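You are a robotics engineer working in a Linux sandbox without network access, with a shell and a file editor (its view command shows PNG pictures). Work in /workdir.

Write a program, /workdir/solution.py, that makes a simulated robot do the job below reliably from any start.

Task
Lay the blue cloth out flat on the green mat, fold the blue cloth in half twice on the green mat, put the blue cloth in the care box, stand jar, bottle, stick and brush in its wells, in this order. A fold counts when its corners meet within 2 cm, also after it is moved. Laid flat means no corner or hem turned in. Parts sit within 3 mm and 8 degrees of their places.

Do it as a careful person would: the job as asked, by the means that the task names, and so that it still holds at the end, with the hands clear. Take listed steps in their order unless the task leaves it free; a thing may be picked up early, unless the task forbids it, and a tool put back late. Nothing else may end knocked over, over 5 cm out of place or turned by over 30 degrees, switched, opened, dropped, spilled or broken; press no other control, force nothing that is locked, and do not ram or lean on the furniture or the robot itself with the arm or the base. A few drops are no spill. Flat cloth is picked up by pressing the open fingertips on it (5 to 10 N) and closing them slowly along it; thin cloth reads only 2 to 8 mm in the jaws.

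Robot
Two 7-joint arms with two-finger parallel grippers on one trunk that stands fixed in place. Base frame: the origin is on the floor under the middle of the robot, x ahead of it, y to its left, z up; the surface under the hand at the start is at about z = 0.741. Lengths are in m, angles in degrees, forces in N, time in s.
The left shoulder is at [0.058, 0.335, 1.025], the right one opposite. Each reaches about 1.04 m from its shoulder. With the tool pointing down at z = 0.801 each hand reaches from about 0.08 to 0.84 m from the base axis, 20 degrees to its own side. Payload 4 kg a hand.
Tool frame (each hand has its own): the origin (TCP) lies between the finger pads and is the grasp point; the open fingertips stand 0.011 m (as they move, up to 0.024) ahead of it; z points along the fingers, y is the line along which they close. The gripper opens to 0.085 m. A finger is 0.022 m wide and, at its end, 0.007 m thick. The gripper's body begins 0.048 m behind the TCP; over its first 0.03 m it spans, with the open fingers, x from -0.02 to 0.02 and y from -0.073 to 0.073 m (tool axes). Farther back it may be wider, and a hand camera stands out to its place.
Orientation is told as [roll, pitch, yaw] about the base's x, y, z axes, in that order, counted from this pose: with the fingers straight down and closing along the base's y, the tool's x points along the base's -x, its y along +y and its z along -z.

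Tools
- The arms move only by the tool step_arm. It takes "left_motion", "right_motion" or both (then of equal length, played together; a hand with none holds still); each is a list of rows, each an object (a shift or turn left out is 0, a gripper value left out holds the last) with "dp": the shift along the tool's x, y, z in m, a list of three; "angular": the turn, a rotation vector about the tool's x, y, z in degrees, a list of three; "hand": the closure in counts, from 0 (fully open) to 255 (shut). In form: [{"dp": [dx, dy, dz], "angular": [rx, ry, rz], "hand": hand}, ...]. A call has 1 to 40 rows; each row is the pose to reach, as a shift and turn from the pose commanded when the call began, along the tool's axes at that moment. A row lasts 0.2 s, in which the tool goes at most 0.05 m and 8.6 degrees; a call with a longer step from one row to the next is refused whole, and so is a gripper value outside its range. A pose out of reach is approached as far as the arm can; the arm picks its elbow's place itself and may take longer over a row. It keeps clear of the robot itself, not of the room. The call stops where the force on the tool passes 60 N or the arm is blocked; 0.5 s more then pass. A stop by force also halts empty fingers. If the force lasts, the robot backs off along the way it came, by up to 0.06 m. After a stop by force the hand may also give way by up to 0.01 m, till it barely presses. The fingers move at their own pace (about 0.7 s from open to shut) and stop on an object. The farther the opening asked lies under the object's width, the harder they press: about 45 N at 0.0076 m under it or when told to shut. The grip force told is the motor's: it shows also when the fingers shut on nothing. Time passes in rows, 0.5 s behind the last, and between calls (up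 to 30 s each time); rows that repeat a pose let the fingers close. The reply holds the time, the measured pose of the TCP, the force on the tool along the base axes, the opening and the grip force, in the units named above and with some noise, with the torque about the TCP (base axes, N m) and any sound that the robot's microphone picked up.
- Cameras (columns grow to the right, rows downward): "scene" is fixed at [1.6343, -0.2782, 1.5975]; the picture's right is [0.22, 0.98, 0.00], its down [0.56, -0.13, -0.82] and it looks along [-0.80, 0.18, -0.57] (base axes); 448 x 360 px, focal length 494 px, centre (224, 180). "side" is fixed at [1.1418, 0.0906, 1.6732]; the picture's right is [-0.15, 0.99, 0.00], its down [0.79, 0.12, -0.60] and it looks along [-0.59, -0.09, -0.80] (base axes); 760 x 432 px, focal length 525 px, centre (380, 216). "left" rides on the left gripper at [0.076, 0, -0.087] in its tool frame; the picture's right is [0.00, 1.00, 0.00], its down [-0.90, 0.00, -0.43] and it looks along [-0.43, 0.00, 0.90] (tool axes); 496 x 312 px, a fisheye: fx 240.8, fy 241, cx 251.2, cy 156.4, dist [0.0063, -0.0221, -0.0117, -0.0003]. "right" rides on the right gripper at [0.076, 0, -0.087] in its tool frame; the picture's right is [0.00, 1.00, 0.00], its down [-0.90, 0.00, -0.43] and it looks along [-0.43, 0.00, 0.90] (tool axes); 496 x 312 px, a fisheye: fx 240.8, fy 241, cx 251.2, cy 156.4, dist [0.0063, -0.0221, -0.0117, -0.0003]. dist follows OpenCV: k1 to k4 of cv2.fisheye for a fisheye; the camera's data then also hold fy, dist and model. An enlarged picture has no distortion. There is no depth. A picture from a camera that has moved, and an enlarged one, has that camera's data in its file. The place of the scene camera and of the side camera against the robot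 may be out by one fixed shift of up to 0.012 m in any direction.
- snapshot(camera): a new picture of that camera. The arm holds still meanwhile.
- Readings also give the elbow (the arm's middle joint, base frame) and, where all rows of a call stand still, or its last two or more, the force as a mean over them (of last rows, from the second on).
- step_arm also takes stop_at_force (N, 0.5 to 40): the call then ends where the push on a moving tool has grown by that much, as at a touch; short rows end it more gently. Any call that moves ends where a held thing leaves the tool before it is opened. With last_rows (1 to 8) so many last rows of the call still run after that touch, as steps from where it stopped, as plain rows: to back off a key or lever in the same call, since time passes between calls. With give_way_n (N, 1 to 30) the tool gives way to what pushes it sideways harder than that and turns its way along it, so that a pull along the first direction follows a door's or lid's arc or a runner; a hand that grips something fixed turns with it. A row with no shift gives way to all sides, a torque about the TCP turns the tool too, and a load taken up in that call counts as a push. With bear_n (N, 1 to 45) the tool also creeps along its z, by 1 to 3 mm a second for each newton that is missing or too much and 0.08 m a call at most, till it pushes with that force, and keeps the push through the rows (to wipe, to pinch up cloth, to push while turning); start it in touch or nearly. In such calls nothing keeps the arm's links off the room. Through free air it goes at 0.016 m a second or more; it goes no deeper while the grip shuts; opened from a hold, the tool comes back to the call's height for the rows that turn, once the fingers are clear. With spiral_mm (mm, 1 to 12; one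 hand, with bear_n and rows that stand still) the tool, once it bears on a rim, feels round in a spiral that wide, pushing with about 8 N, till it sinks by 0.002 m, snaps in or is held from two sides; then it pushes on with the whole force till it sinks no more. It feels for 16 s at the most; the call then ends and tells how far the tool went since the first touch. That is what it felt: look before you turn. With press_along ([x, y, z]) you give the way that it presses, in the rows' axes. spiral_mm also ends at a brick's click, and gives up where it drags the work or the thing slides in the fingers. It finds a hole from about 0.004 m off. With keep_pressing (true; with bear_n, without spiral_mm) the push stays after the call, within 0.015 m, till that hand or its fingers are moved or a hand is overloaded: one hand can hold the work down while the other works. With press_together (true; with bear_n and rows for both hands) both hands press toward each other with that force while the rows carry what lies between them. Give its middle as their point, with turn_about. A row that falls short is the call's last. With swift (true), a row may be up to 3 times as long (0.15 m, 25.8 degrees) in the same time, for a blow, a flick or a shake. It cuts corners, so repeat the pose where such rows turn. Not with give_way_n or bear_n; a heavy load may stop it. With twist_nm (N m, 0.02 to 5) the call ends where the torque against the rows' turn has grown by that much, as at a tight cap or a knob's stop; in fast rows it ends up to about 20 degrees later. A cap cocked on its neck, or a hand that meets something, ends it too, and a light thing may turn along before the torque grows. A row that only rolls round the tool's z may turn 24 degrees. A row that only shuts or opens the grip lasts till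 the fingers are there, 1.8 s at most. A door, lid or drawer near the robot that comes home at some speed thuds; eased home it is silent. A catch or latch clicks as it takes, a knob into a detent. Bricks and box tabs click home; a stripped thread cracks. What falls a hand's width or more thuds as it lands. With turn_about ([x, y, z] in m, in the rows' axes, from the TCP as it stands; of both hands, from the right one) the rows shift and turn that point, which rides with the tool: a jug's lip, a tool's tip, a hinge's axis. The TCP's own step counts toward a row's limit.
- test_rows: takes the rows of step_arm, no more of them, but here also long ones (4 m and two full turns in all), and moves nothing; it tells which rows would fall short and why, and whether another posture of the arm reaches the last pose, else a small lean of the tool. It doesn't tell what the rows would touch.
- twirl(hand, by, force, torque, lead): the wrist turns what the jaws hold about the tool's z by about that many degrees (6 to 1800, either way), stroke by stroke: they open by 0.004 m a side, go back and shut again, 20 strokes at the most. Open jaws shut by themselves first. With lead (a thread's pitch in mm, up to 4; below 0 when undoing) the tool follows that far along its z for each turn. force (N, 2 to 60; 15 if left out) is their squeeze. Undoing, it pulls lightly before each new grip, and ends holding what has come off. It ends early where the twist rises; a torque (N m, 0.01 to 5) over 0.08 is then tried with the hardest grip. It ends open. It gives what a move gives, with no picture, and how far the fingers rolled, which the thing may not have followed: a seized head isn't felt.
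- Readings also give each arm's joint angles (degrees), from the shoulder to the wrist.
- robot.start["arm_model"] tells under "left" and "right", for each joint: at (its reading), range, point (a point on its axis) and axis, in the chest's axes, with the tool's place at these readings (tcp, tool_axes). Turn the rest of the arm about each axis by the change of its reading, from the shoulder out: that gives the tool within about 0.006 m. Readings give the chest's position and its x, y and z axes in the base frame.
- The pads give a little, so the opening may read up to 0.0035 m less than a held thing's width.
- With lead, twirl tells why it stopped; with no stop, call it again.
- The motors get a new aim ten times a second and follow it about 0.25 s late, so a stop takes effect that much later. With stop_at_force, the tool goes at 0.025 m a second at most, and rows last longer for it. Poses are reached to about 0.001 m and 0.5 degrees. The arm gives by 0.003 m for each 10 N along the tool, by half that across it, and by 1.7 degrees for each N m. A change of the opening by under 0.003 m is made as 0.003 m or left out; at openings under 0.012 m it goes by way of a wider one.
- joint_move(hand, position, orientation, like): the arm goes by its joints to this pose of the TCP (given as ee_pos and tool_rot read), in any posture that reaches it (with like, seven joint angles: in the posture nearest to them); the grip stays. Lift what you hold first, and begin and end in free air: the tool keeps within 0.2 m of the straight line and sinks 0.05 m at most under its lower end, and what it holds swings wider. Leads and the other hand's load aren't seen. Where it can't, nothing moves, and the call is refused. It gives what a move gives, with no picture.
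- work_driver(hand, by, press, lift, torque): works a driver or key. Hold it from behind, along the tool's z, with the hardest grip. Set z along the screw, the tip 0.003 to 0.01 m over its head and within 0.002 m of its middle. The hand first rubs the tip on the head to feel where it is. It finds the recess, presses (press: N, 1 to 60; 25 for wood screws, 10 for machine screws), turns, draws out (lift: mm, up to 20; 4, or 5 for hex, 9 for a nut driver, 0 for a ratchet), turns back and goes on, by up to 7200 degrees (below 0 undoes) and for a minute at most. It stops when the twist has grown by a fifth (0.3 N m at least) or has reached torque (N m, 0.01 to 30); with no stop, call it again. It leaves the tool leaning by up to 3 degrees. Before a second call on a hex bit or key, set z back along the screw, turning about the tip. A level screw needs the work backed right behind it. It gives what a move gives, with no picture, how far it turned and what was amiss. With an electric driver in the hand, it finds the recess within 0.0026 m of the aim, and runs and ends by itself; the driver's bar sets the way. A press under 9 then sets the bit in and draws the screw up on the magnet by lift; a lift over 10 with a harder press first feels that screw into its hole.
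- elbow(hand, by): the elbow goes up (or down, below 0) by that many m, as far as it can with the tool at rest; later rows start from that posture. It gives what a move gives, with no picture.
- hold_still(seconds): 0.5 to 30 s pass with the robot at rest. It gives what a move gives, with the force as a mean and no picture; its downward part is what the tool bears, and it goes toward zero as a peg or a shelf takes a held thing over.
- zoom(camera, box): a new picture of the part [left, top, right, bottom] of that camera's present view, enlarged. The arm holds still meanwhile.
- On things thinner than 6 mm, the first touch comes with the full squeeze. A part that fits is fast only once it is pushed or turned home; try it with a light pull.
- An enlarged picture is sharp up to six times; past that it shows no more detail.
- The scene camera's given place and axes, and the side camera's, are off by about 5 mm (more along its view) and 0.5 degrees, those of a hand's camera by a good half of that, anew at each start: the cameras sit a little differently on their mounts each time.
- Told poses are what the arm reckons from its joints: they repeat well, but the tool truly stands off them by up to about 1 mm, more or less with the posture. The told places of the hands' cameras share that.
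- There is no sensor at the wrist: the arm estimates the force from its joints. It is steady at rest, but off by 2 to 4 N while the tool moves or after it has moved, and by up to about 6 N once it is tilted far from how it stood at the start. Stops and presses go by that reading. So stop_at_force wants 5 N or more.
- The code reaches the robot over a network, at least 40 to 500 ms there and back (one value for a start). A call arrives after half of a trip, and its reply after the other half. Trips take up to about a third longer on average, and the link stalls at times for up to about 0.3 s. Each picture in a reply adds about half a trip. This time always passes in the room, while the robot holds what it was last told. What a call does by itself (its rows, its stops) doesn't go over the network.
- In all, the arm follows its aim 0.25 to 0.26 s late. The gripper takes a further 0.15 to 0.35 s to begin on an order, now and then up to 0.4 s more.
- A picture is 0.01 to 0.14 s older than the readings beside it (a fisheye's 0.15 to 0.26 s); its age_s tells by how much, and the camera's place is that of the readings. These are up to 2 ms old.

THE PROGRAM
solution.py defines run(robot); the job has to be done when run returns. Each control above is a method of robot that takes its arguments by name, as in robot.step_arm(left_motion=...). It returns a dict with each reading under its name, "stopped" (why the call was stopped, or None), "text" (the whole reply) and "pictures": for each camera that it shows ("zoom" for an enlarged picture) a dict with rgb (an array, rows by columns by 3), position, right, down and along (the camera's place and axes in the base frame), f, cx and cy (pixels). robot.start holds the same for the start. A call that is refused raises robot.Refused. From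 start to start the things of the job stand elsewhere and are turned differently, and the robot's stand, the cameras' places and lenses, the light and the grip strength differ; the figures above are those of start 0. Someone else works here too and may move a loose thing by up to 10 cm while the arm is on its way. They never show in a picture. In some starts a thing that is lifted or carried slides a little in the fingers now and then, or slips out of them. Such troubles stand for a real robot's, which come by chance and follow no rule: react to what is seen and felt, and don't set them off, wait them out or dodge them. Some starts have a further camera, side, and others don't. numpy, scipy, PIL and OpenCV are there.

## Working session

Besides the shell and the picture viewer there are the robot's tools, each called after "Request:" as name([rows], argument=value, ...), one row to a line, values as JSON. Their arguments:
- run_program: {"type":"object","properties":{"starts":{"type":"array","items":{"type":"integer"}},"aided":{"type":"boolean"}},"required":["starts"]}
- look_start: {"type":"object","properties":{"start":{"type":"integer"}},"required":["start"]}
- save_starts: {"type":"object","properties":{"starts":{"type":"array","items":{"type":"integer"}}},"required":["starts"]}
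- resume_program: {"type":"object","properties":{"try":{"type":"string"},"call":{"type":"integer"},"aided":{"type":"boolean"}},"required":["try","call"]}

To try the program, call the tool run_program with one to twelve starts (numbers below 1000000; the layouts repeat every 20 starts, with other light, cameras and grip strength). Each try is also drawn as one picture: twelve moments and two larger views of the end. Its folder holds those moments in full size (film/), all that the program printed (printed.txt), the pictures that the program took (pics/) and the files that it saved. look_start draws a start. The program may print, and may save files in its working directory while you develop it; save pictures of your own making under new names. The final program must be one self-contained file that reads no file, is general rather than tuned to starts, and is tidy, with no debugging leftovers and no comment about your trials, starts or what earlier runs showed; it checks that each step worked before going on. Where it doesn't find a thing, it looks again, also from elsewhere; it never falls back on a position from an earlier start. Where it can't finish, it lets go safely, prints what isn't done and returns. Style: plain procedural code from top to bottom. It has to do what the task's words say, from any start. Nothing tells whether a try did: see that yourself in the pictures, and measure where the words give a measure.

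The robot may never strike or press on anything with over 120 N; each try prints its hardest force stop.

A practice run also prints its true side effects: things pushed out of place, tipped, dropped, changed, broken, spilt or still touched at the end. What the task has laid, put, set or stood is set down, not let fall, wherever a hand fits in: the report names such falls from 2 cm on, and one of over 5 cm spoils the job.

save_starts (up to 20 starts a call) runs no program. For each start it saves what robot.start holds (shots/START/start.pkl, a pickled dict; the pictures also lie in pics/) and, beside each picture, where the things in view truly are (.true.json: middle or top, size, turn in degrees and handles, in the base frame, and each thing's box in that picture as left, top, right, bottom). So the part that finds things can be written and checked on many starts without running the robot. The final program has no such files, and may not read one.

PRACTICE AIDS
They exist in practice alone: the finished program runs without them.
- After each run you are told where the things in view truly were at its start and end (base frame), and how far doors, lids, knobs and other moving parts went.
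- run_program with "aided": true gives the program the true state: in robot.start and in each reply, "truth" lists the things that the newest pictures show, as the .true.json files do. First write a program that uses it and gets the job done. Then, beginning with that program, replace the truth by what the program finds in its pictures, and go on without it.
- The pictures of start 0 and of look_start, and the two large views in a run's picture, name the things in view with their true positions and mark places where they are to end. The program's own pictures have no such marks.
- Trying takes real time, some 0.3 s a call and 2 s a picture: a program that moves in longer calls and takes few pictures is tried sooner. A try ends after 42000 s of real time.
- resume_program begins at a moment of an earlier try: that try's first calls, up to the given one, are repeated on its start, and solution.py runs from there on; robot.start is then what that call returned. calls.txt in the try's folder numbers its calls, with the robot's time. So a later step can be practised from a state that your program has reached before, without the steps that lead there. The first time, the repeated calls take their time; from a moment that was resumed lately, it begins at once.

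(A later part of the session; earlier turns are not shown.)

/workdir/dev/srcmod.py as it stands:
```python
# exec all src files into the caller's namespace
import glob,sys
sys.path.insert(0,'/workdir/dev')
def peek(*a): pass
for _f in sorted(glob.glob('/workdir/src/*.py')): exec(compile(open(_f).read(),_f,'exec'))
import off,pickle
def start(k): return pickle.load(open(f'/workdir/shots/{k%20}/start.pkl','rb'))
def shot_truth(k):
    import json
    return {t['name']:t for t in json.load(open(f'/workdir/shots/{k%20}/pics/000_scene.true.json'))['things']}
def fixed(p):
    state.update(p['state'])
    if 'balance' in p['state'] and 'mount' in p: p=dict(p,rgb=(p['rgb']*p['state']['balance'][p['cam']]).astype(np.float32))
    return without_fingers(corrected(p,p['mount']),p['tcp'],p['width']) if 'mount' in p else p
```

View /workdir/tmp/a.png

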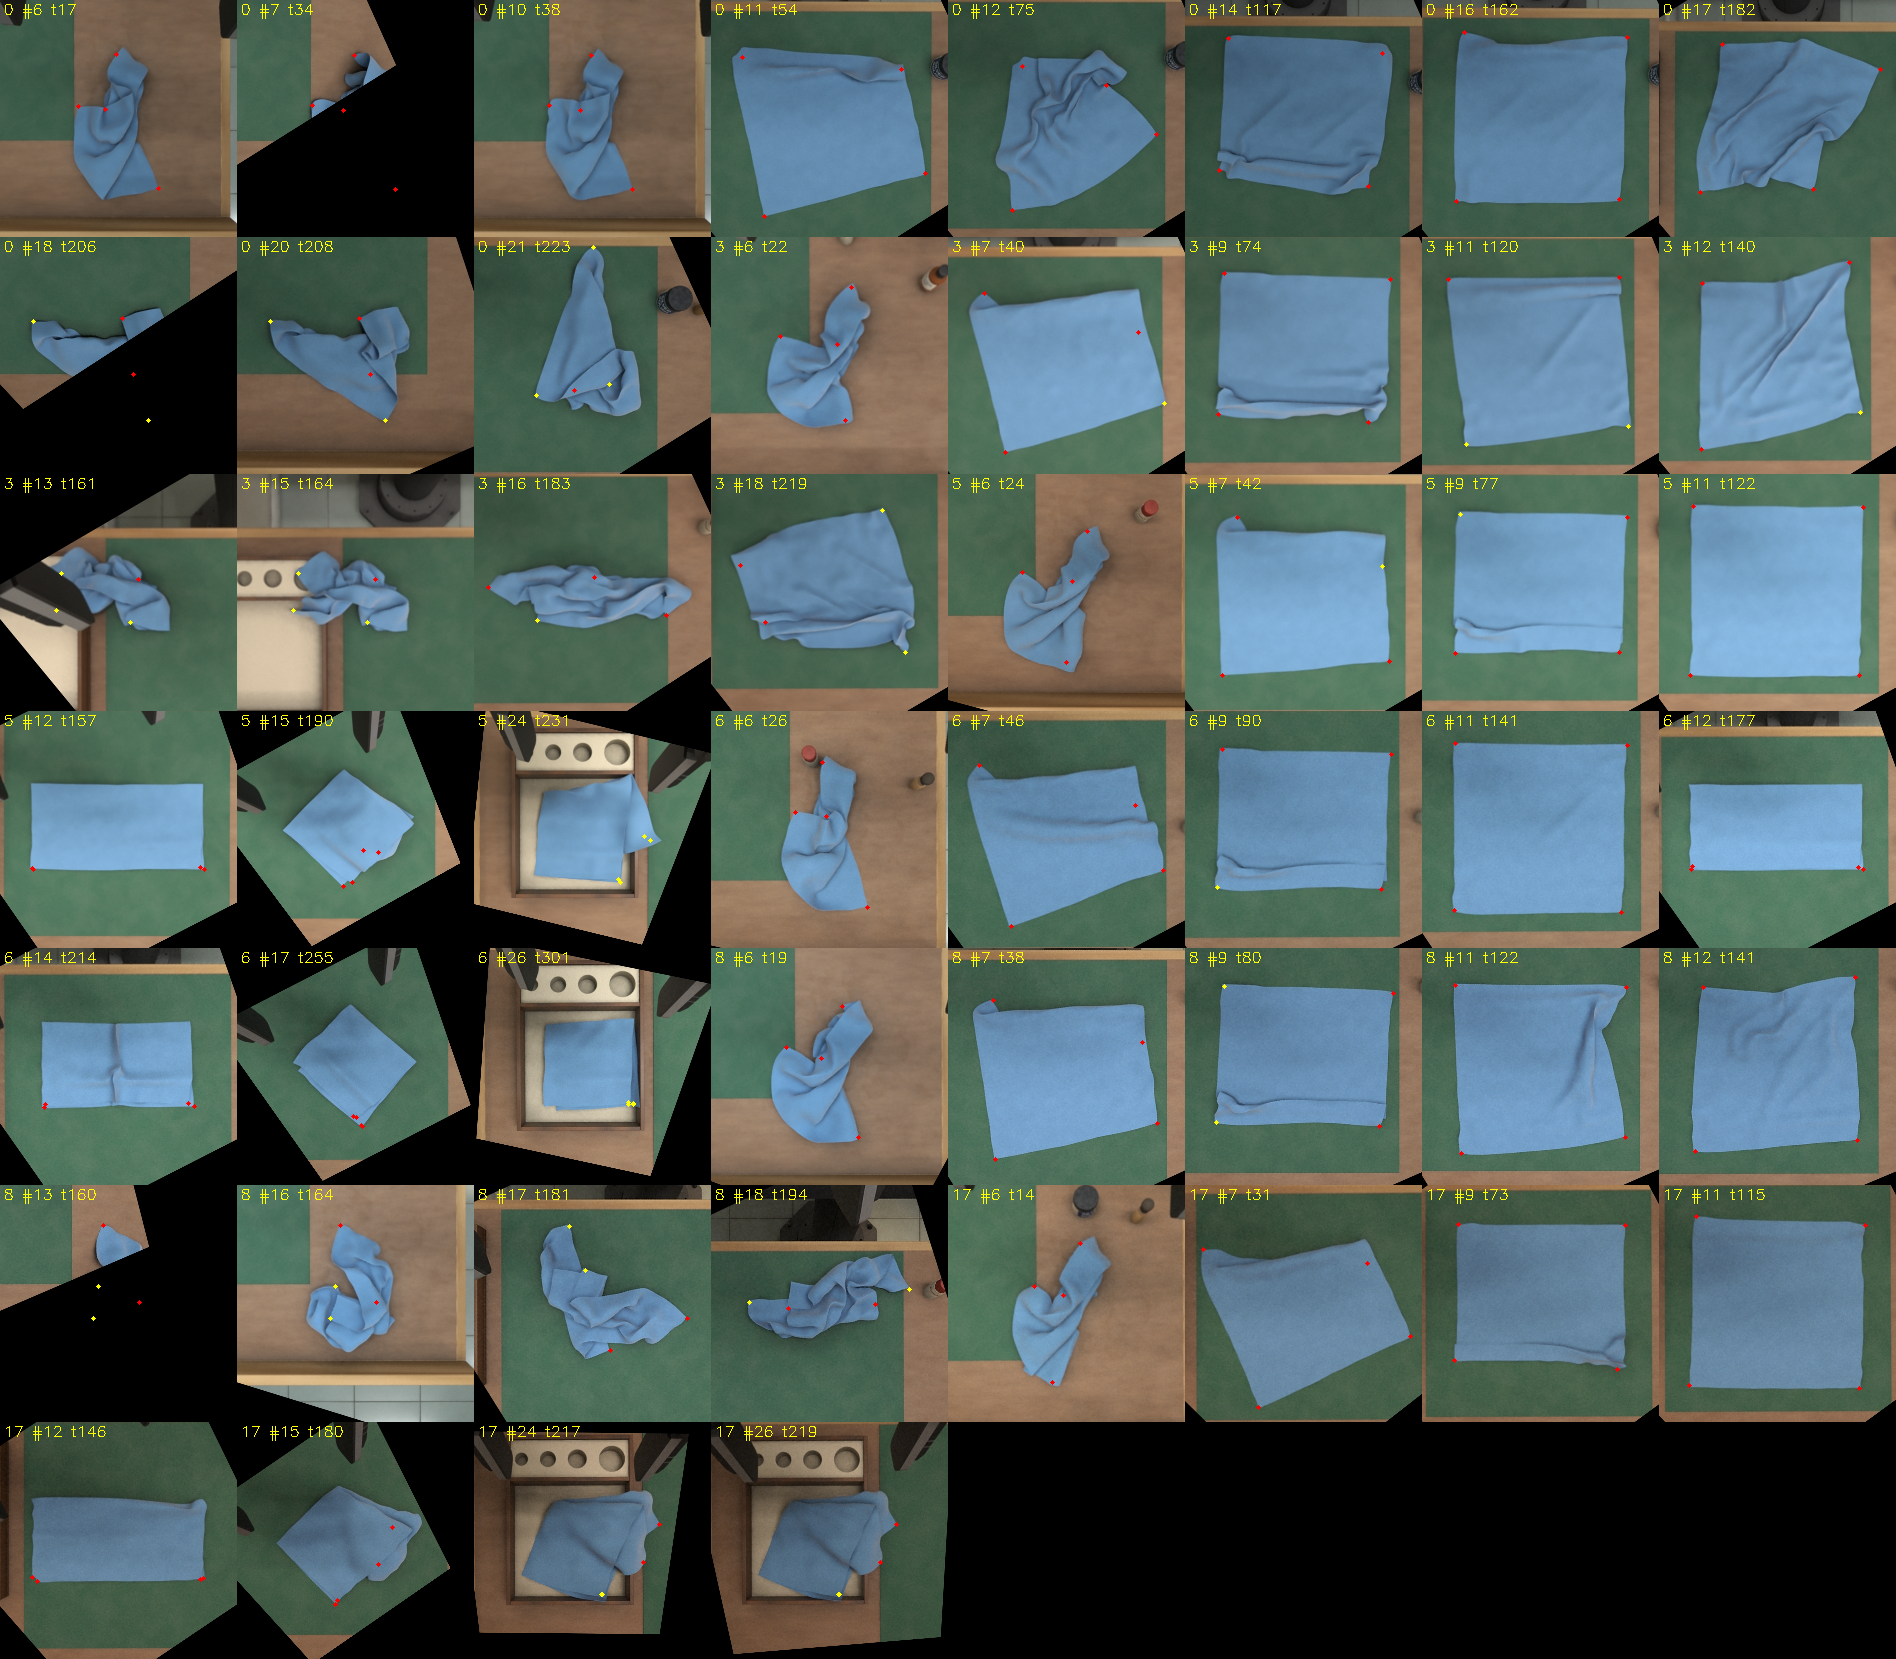

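View /workdir/tmp/b.png

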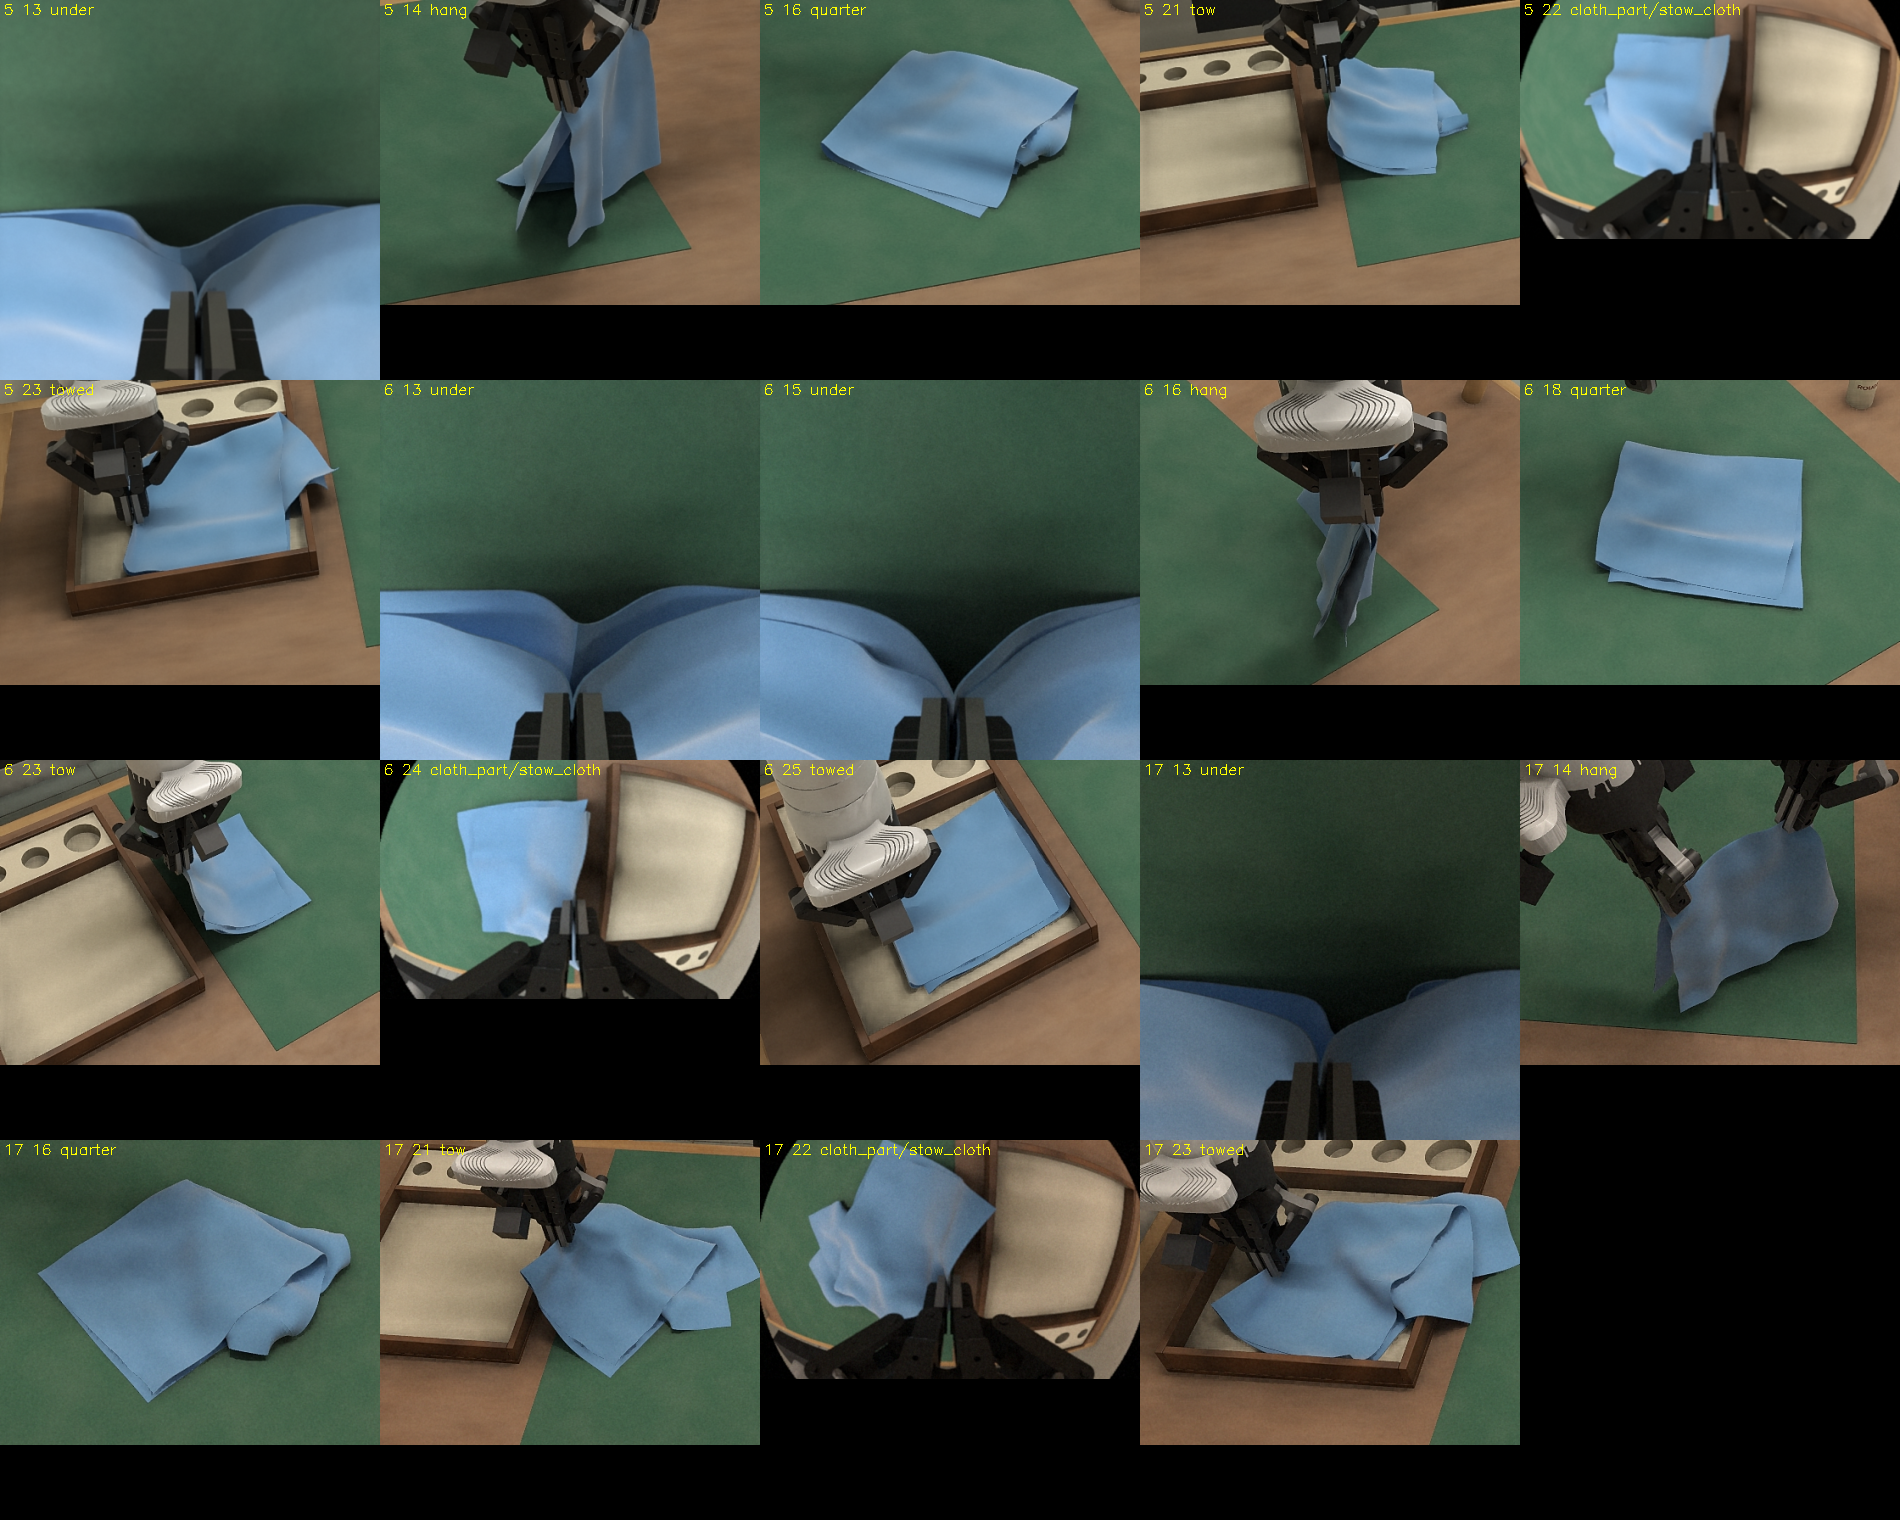

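```bash
cd /workdir; for s in 5 6 17; do echo == $s; grep -n "lift_double\|fold_twice\|pinch\|gather\|knead" runs/028_start$s/steps.txt | tail -14 | cut -c1-260; done; ls dev
```

```text
== 5
42:54 125.5 step_arm pinch/land L[0.5343, 0.0585, 0.8037] 0.0403 R[0.5334, -0.2231, 0.8062] 0.0403 e-0.173 None [[0.372, 0.079, 0.742], [0.685, 0.071, 0.742], [0.685, -0.242, 0.742], [0.37, -0.237, 0.744]]
44:56 129.7 step_arm pinch/land L[0.5324, 0.0581, 0.7668] 0.0403 R[0.5318, -0.2235, 0.7667] 0.0403 e-0.1688 None [[0.372, 0.079, 0.742], [0.685, 0.071, 0.742], [0.685, -0.242, 0.742], [0.37, -0.237, 0.744]]
46:58 139.4 step_arm knead/bear L[0.5332, 0.0574, 0.7666] 0.0019 R[0.5322, -0.2232, 0.7667] 0.0037 e-0.1699 None [[0.392, 0.08, 0.742], [0.67, 0.072, 0.742], [0.67, -0.244, 0.742], [0.389, -0.236, 0.745]]
47:59 141.1 step_arm pinch/lift L[0.5326, 0.0583, 0.782] 0.0019 R[0.5318, -0.2232, 0.783] 0.0019 e-0.1711 None [[0.392, 0.08, 0.742], [0.67, 0.072, 0.742], [0.67, -0.243, 0.742], [0.392, -0.237, 0.745]]
54:67 161.3 step_arm pinch/land L[0.4486, -0.1008, 0.807] 0.0403 R[0.5781, -0.3511, 0.9615] 0.04 e-0.3339 None [[0.595, 0.061, 0.742], [0.591, 0.054, 0.743], [0.593, -0.259, 0.744], [0.595, -0.256, 0.742]]
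55:68 164.3 step_arm pinch/land L[0.4445, -0.101, 0.8065] 0.0403 R[0.5857, -0.1009, 0.8083] 0.04 e-0.204 None [[0.595, 0.061, 0.742], [0.591, 0.054, 0.743], [0.593, -0.259, 0.744], [0.595, -0.256, 0.742]]
56:69 165.7 step_arm pinch/land L[0.4429, -0.1014, 0.7695] 0.0403 R[0.5867, -0.1008, 0.768] 0.04 e-0.199 None [[0.595, 0.061, 0.742], [0.591, 0.054, 0.743], [0.593, -0.259, 0.744], [0.595, -0.256, 0.742]]
58:71 170.6 step_arm knead/bear L[0.447, -0.1013, 0.7685] 0.0022 R[0.5877, -0.1024, 0.7686] 0.0019 e-0.2001 None [[0.586, 0.054, 0.743], [0.588, 0.035, 0.743], [0.592, -0.246, 0.743], [0.591, -0.25, 0.743]]
59:72 171.8 step_arm pinch/lift L[0.4455, -0.1018, 0.784] 0.0022 R[0.5863, -0.1016, 0.7847] 0.0019 e-0.201 None [[0.585, 0.052, 0.743], [0.587, 0.033, 0.743], [0.592, -0.242, 0.743], [0.591, -0.249, 0.743]]
60:73 173.3 step_arm lift_double/carry L[0.4458, -0.1014, 0.8058] 0.0022 R[0.5862, -0.1015, 0.8077] 0.0019 e-0.2029 None [[0.583, 0.046, 0.743], [0.586, 0.027, 0.743], [0.593, -0.233, 0.743], [0.589, -0.241, 0.743]]
61:75 176.2 step_arm fold_twice/carry L[0.4447, -0.1018, 0.9358] 0.0022 R[0.5861, -0.1012, 0.9364] 0.0019 e-0.2141 None [[0.547, -0.091, 0.742], [0.579, -0.093, 0.772], [0.587, -0.112, 0.769], [0.54, -0.135, 0.742]]
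62:76 179.3 step_arm fold_twice/swing L[0.6039, 0.0922, 0.9198] 0.0022 R[0.699, -0.0094, 0.9215] 0.0019 e-0.2001 None [[0.595, 0.003, 0.742], [0.713, 0.003, 0.76], [0.682, -0.034, 0.758], [0.598, -0.023, 0.742]]
65:80 186.9 step_arm fold_twice/slip_off L[0.4301, -0.0874, 0.8599] 0.0226 R[0.5249, -0.1816, 0.8589] 0.0218 e-0.3151 None [[0.595, 0.002, 0.742], [0.652, -0.046, 0.743], [0.659, -0.063, 0.743], [0.592, -0.025, 0.742]]
75:96 214.3 step_arm knead/bear L[0.4356, 0.42, 1.0626] 0.0851 R[0.5142, -0.0996, 0.7671] 0.0044 e-0.135 None [[0.595, 0.002, 0.742], [0.652, -0.048, 0.743], [0.659, -0.063, 0.742], [0.592, -0.025, 0.742]]
== 6
62:75 203.7 step_arm lift_double/carry L[0.4479, -0.1007, 0.8074] 0.0032 R[0.5869, -0.1002, 0.8093] 0.002 e-0.2361 None [[0.595, 0.039, 0.742], [0.59, 0.025, 0.744], [0.596, -0.227, 0.745], [0.595, -0.243, 0.743]]
63:77 206.2 step_arm lift_double/carry L[0.4471, -0.1006, 0.7745] 0.0032 R[0.5759, -0.1014, 0.7791] 0.002 e-0.235 None [[0.595, 0.039, 0.743], [0.59, 0.026, 0.744], [0.596, -0.228, 0.746], [0.595, -0.243, 0.743]]
64:78 207.5 step_arm lift_double/let_go L[0.4471, -0.1008, 0.7749] 0.0032 R[0.5743, -0.1006, 0.7717] 0.002 e-0.234 None [[0.595, 0.039, 0.742], [0.589, 0.027, 0.744], [0.594, -0.231, 0.745], [0.597, -0.24, 0.743]]
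67:81 214.5 step_arm lift_double/look_at_cloth L[0.4337, 0.4211, 1.0621] 0.0853 R[0.4699, -0.1253, 1.0365] 0.0848 e-0.3208 None [[0.595, 0.039, 0.742], [0.589, 0.028, 0.744], [0.59, -0.237, 0.745], [0.596, -0.24, 0.743]]
68:83 218.9 step_arm pinch/land L[0.4475, -0.1005, 0.8087] 0.04 R[0.575, -0.351, 0.9641] 0.04 e-0.3681 None [[0.595, 0.039, 0.742], [0.589, 0.028, 0.744], [0.59, -0.237, 0.745], [0.596, -0.24, 0.743]]
69:84 221.3 step_arm pinch/land L[0.4472, -0.0998, 0.8098] 0.04 R[0.583, -0.1003, 0.8094] 0.04 e-0.23 None [[0.595, 0.039, 0.742], [0.589, 0.028, 0.744], [0.59, -0.237, 0.745], [0.596, -0.24, 0.743]]
70:85 223.0 step_arm pinch/land L[0.4456, -0.0998, 0.77] 0.04 R[0.5815, -0.1011, 0.7702] 0.04 e-0.2271 None [[0.595, 0.039, 0.742], [0.589, 0.028, 0.744], [0.59, -0.237, 0.745], [0.596, -0.24, 0.743]]
72:87 233.1 step_arm knead/bear L[0.4502, -0.0999, 0.7693] 0.0036 R[0.5816, -0.0997, 0.7685] 0.0032 e-0.227 None [[0.588, 0.039, 0.743], [0.586, 0.023, 0.743], [0.593, -0.221, 0.745], [0.591, -0.238, 0.743]]
73:88 234.4 step_arm pinch/lift L[0.4479, -0.0995, 0.7824] 0.0036 R[0.5802, -0.1012, 0.7851] 0.0032 e-0.2281 None [[0.587, 0.037, 0.743], [0.585, 0.018, 0.743], [0.591, -0.22, 0.745], [0.589, -0.237, 0.743]]
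74:89 236.2 step_arm lift_double/carry L[0.4484, -0.0992, 0.8082] 0.0036 R[0.5803, -0.1009, 0.8089] 0.0032 e-0.2321 None [[0.588, 0.026, 0.744], [0.585, 0.007, 0.743], [0.589, -0.212, 0.746], [0.588, -0.228, 0.744]]
75:91 239.5 step_arm fold_twice/carry L[0.4476, -0.0999, 0.9372] 0.0036 R[0.5809, -0.1014, 0.9384] 0.0032 e-0.237 None [[0.586, -0.095, 0.772], [0.58, -0.096, 0.796], [0.583, -0.113, 0.793], [0.583, -0.116, 0.773]]
76:92 243.1 step_arm fold_twice/swing L[0.6549, 0.0892, 0.9215] 0.0036 R[0.7409, -0.0072, 0.9217] 0.0032 e-0.221 None [[0.767, 0.007, 0.757], [0.762, 0.006, 0.779], [0.746, -0.009, 0.773], [0.745, -0.008, 0.754]]
79:96 251.7 step_arm fold_twice/slip_off L[0.48, -0.0904, 0.8613] 0.0224 R[0.5681, -0.1782, 0.8609] 0.0224 e-0.332 None [[0.708, -0.051, 0.745], [0.692, -0.063, 0.745], [0.689, -0.068, 0.742], [0.706, -0.052, 0.742]]
89:112 282.7 step_arm knead/bear L[0.436, 0.4206, 1.0634] 0.0853 R[0.5548, -0.1134, 0.7677] 0.002 e-0.0979 None [[0.709, -0.049, 0.744], [0.694, -0.062, 0.745], [0.69, -0.068, 0.742], [0.707, -0.049, 0.742]]
== 17
40:52 118.4 step_arm pinch/land L[0.5277, 0.1399, 0.8076] 0.04 R[0.5249, -0.1423, 0.8072] 0.04 e-0.1259 None [[0.375, 0.162, 0.742], [0.677, 0.152, 0.743], [0.673, -0.164, 0.742], [0.359, -0.152, 0.742]]
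41:53 119.7 step_arm pinch/land L[0.5272, 0.1402, 0.7682] 0.04 R[0.5236, -0.143, 0.7685] 0.04 e-0.1209 None [[0.375, 0.162, 0.742], [0.677, 0.152, 0.743], [0.673, -0.164, 0.742], [0.359, -0.152, 0.742]]
43:55 129.4 step_arm knead/bear L[0.5281, 0.1395, 0.7669] 0.0016 R[0.5253, -0.1419, 0.7673] 0.0029 e-0.1191 None [[0.39, 0.163, 0.742], [0.67, 0.145, 0.744], [0.648, -0.172, 0.742], [0.385, -0.151, 0.742]]
44:56 130.6 step_arm pinch/lift L[0.5275, 0.1399, 0.784] 0.0016 R[0.5241, -0.1424, 0.7831] 0.0019 e-0.1219 None [[0.395, 0.164, 0.742], [0.667, 0.145, 0.743], [0.646, -0.171, 0.742], [0.387, -0.15, 0.742]]
51:64 148.6 step_arm pinch/land L[0.4544, -0.034, 0.8087] 0.0404 R[0.5816, -0.2854, 0.9633] 0.04 e-0.3069 None [[0.592, 0.124, 0.743], [0.593, 0.118, 0.744], [0.589, -0.194, 0.743], [0.597, -0.185, 0.743]]
52:65 150.6 step_arm pinch/land L[0.4544, -0.0324, 0.8102] 0.0404 R[0.5878, -0.0359, 0.8097] 0.04 e-0.1701 None [[0.592, 0.124, 0.743], [0.593, 0.118, 0.744], [0.589, -0.194, 0.743], [0.597, -0.185, 0.743]]
53:66 151.9 step_arm pinch/land L[0.4518, -0.0323, 0.7701] 0.0404 R[0.5872, -0.0357, 0.7699] 0.04 e-0.1639 None [[0.592, 0.124, 0.743], [0.593, 0.118, 0.744], [0.589, -0.194, 0.743], [0.597, -0.185, 0.743]]
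55:68 161.7 step_arm knead/bear L[0.4567, -0.0334, 0.7686] 0.0029 R[0.5876, -0.0337, 0.7688] 0.0036 e-0.164 None [[0.59, 0.11, 0.743], [0.59, 0.102, 0.744], [0.592, -0.178, 0.743], [0.593, -0.175, 0.742]]
56:69 162.8 step_arm pinch/lift L[0.4544, -0.0319, 0.7853] 0.0019 R[0.5857, -0.0362, 0.7805] 0.0024 e-0.166 None [[0.591, 0.108, 0.743], [0.59, 0.101, 0.744], [0.588, -0.178, 0.743], [0.589, -0.176, 0.742]]
57:70 164.2 step_arm lift_double/carry L[0.4544, -0.0322, 0.8073] 0.0019 R[0.5856, -0.0357, 0.8084] 0.0024 e-0.1701 None [[0.589, 0.105, 0.742], [0.591, 0.092, 0.744], [0.592, -0.166, 0.743], [0.587, -0.172, 0.743]]
58:72 166.7 step_arm fold_twice/carry L[0.4551, -0.0313, 0.9367] 0.0019 R[0.5858, -0.0367, 0.938] 0.0024 e-0.1802 None [[0.533, 0.016, 0.742], [0.586, -0.039, 0.777], [0.587, -0.044, 0.77], [0.476, -0.077, 0.742]]
59:73 169.7 step_arm fold_twice/swing L[0.6106, 0.1485, 0.9198] 0.0019 R[0.697, 0.0532, 0.9217] 0.0024 e-0.176 None [[0.59, 0.081, 0.742], [0.717, 0.067, 0.761], [0.701, 0.046, 0.754], [0.525, 0.111, 0.742]]
62:77 177.4 step_arm fold_twice/slip_off L[0.4358, -0.0312, 0.8609] 0.0221 R[0.5232, -0.1182, 0.8618] 0.0223 e-0.269 None [[0.589, 0.081, 0.742], [0.657, 0.006, 0.745], [0.663, 0.002, 0.742], [0.521, 0.108, 0.742]]
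72:93 202.1 step_arm knead/bear L[0.4362, 0.4201, 1.0641] 0.0848 R[0.5135, -0.035, 0.7688] 0.0029 e-0.0329 None [[0.59, 0.08, 0.742], [0.656, 0.005, 0.745], [0.663, 0.001, 0.742], [0.521, 0.108, 0.742]]
e1.py
e10.py
e11.py
e12.py
e13.py
e14.py
e2.py
e3.py
e4.py
e5.py
e6.py
e7.py
e8.py
e9.py
fake.py
lib.py
mk.sh
mkres.py
off.py
plans.py
s1.py
saved.py
show.py
srcmod.py
u1.py
u2.py
u3.py
u4.py
u5.py
u6.py
u7.py
u8.py
wrap.py
x1.py
x2.py
```

```bash
cd /workdir; python3 dev/plans.py 28 1,2,10,11,12,14 look_at_cloth 0.22 9; for s in 0 1; do echo == $s; head -8 runs/028_start$s/notes.txt | cut -c1-150; grep "haul\|slide\|press" runs/028_start$s/steps.txt | head -9 | cut -c1-240; done; for s in 3 5 6 17; do grep "haul\|slide\|press" runs/028_start$s/steps.txt | head -5 | tail -2| cut -c1-240; done
```

```text
== 0
17.4 cloth (0.27, [104, 261, 120, 177, 50, 212]) sides [137, 313, 273, 84] gaps [44, 3, 55, 1] slack 293
17.4 haul
37.5 cloth (0.28, [104, 260, 121, 175, 58, 218]) sides [135, 296, 227, 118] gaps [42, 3, 43, 3] slack 267
37.5 haul
54.5 cloth (0.84, [199, 372, 295, 308, 403, 299]) sides [314, 217, 323, 324] gaps [2, 6, 11, 21] slack 110
54.5 stretch 12 3 [0.4979, 0.1494] [0.7404, 0.0495] 0.0881
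54.5 stretch 6 13 [0.6962, 0.1964] [0.4843, 0.1] 0.0848
54.5 stretch 12 0 [0.4979, 0.1494] [0.7783, -0.1013] 0.0671
14 18.8 step_arm spread_cloth/haul L[0.7291, 0.2928, 1.1103] 0.0852 R[0.4362, -0.3805, 1.0644] 0.0852 e-0.3291 None [[0.661, 0.288, 0.741], [0.763, 0.268, 0.741], [0.91, 0.366, 0.741], [0.758, 0.218, 0.741]]
15 20.6 step_arm haul/land L[0.7711, 0.2331, 0.8107] 0.0 R[0.4362, -0.3805, 1.0646] 0.0852 e-0.3289 None [[0.661, 0.288, 0.741], [0.763, 0.268, 0.741], [0.91, 0.366, 0.741], [0.758, 0.218, 0.741]]
16 21.9 step_arm haul/land L[0.7737, 0.234, 0.7716] 0.0 R[0.4362, -0.3805, 1.0645] 0.0852 e-0.329 None [[0.661, 0.288, 0.741], [0.763, 0.268, 0.741], [0.91, 0.366, 0.741], [0.758, 0.218, 0.741]]
17 23.1 step_arm press/bear L[0.7736, 0.2341, 0.7659] 0.0 R[0.4361, -0.3805, 1.0646] 0.0852 e-0.329 None [[0.661, 0.288, 0.741], [0.763, 0.268, 0.741], [0.91, 0.366, 0.741], [0.758, 0.217, 0.741]]
18 29.3 step_arm slide/bear L[0.4838, -0.1401, 0.7659] 0.0 R[0.4362, -0.3803, 1.0646] 0.0852 e-0.329 None [[0.661, 0.288, 0.741], [0.763, 0.268, 0.741], [0.909, 0.365, 0.741], [0.754, 0.211, 0.741]]
26 38.9 step_arm spread_cloth/haul L[0.7229, 0.2881, 1.1403] 0.0852 R[0.4363, -0.3805, 1.064] 0.0852 e-0.3321 None [[0.661, 0.288, 0.741], [0.763, 0.268, 0.741], [0.909, 0.365, 0.741], [0.754, 0.211, 0.741]]
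27 41.4 step_arm haul/land L[0.7576, 0.2251, 0.8104] 0.0 R[0.4363, -0.3804, 1.064] 0.0852 e-0.3321 None [[0.661, 0.288, 0.741], [0.763, 0.268, 0.741], [0.909, 0.365, 0.741], [0.754, 0.211, 0.741]]
28 42.6 step_arm haul/land L[0.7584, 0.2244, 0.7699] 0.0 R[0.4362, -0.3805, 1.0641] 0.0852 e-0.333 None [[0.661, 0.288, 0.741], [0.763, 0.268, 0.741], [0.909, 0.365, 0.741], [0.754, 0.211, 0.741]]
29 43.9 step_arm press/bear L[0.7594, 0.2247, 0.7658] 0.0 R[0.4361, -0.3805, 1.0641] 0.0852 e-0.332 None [[0.661, 0.288, 0.741], [0.763, 0.268, 0.741], [0.909, 0.365, 0.741], [0.754, 0.21, 0.74]]
== 1
19.6 cloth (0.26, [101, 245, 123, 154, 70, 202]) sides [273, 252, 84, 158] gaps [3, 22, 1, 42] slack 289
19.6 haul
41.3 cloth (0.27, [101, 245, 130, 154, 82, 212]) sides [264, 236, 82, 155] gaps [5, 11, 2, 37] slack 285
41.3 haul
62.6 cloth (0.28, [101, 245, 126, 154, 82, 215]) sides [273, 251, 74, 158] gaps [6, 20, 2, 41] slack 289
62.6 haul
84.0 cloth (0.28, [101, 246, 119, 155, 80, 217]) sides [258, 204, 104, 162] gaps [7, 6, 3, 43] slack 270
84.0 haul
14 21.4 step_arm spread_cloth/haul L[0.7029, 0.3414, 1.1123] 0.0851 R[0.4356, -0.3299, 1.0647] 0.0851 e-0.3269 None [[0.637, 0.357, 0.741], [0.737, 0.341, 0.741], [0.877, 0.406, 0.741], [0.726, 0.272, 0.741]]
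15 23.8 step_arm haul/land L[0.7436, 0.2825, 0.8101] 0.0 R[0.4356, -0.33, 1.0646] 0.0851 e-0.3269 None [[0.637, 0.357, 0.741], [0.737, 0.341, 0.741], [0.877, 0.406, 0.741], [0.726, 0.272, 0.741]]
16 25.1 step_arm haul/land L[0.743, 0.2811, 0.7702] 0.0 R[0.4355, -0.33, 1.0646] 0.0851 e-0.3269 None [[0.637, 0.357, 0.741], [0.737, 0.341, 0.741], [0.877, 0.406, 0.741], [0.726, 0.272, 0.741]]
17 26.5 step_arm press/bear L[0.7432, 0.2814, 0.7641] 0.0 R[0.4354, -0.33, 1.0647] 0.0851 e-0.3269 None [[0.637, 0.357, 0.741], [0.737, 0.341, 0.741], [0.877, 0.406, 0.741], [0.726, 0.272, 0.741]]
18 32.8 step_arm slide/bear L[0.4983, -0.1196, 0.7643] 0.0 R[0.4354, -0.3299, 1.0646] 0.0851 e-0.3269 None [[0.637, 0.357, 0.741], [0.737, 0.341, 0.741], [0.877, 0.406, 0.741], [0.723, 0.26, 0.741]]
26 42.9 step_arm spread_cloth/haul L[0.7035, 0.3392, 1.1426] 0.0851 R[0.4362, -0.3298, 1.0643] 0.0851 e-0.33 None [[0.637, 0.357, 0.741], [0.737, 0.341, 0.741], [0.877, 0.406, 0.741], [0.723, 0.26, 0.741]]
27 45.1 step_arm haul/land L[0.7319, 0.2742, 0.8093] 0.0 R[0.4362, -0.3296, 1.0644] 0.0851 e-0.33 None [[0.637, 0.357, 0.741], [0.737, 0.341, 0.741], [0.877, 0.406, 0.741], [0.723, 0.26, 0.741]]
28 46.5 step_arm haul/land L[0.7326, 0.276, 0.7706] 0.0 R[0.4362, -0.3296, 1.0644] 0.0851 e-0.33 None [[0.637, 0.357, 0.741], [0.737, 0.341, 0.741], [0.877, 0.406, 0.741], [0.723, 0.26, 0.741]]
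29 47.8 step_arm press/bear L[0.734, 0.2758, 0.764] 0.0 R[0.436, -0.3297, 1.0645] 0.0851 e-0.33 None [[0.637, 0.357, 0.741], [0.737, 0.341, 0.741], [0.877, 0.406, 0.741], [0.724, 0.26, 0.74]]
18 29.5 step_arm press/bear L[0.6445, 0.1108, 0.7668] 0.0 R[0.4358, -0.4292, 1.0642] 0.0852 e-0.3289 None [[0.535, 0.237, 0.743], [0.641, 0.211, 0.741], [0.783, 0.225, 0.741], [0.626, 0.105, 0.742]]
19 34.5 step_arm slide/bear L[0.4355, -0.1739, 0.7668] 0.0 R[0.4358, -0.4291, 1.0642] 0.0852 e-0.3289 None [[0.489, 0.114, 0.742], [0.621, 0.163, 0.749], [0.712, -0.132, 0.742], [0.418, -0.17, 0.742]]
19 30.9 step_arm press/bear L[0.6567, 0.0852, 0.7662] 0.0 R[0.4356, -0.4802, 1.0623] 0.0851 e-0.3029 None [[0.562, 0.206, 0.741], [0.654, 0.179, 0.74], [0.805, 0.167, 0.741], [0.636, 0.082, 0.742]]
20 36.5 step_arm slide/bear L[0.3777, -0.2104, 0.7662] 0.0 R[0.4358, -0.4801, 1.0622] 0.0851 e-0.3029 None [[0.449, 0.065, 0.753], [0.628, 0.077, 0.742], [0.654, -0.233, 0.742], [0.36, -0.202, 0.742]]
18 33.9 step_arm press/bear L[0.6596, 0.1296, 0.7658] 0.0 R[0.4357, -0.4797, 1.0641] 0.0853 e-0.3351 None [[0.549, 0.17, 0.742], [0.65, 0.178, 0.741], [0.818, 0.254, 0.741], [0.642, 0.119, 0.741]]
19 39.9 step_arm slide/bear L[0.4513, -0.2361, 0.7671] 0.0 R[0.4358, -0.4795, 1.0642] 0.0853 e-0.3351 None [[0.506, 0.051, 0.742], [0.628, 0.103, 0.742], [0.732, -0.181, 0.742], [0.432, -0.237, 0.742]]
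15 20.3 step_arm press/bear L[0.6078, 0.219, 0.7658] 0.0 R[0.4358, -0.3784, 1.0633] 0.0852 e-0.2639 None [[0.501, 0.291, 0.741], [0.598, 0.26, 0.741], [0.76, 0.239, 0.741], [0.575, 0.187, 0.742]]
16 25.9 step_arm slide/bear L[0.4237, -0.1611, 0.7661] 0.0 R[0.4357, -0.3783, 1.0634] 0.0852 e-0.2639 None [[0.431, 0.108, 0.742], [0.567, 0.187, 0.742], [0.698, -0.094, 0.742], [0.402, -0.186, 0.759]]
```

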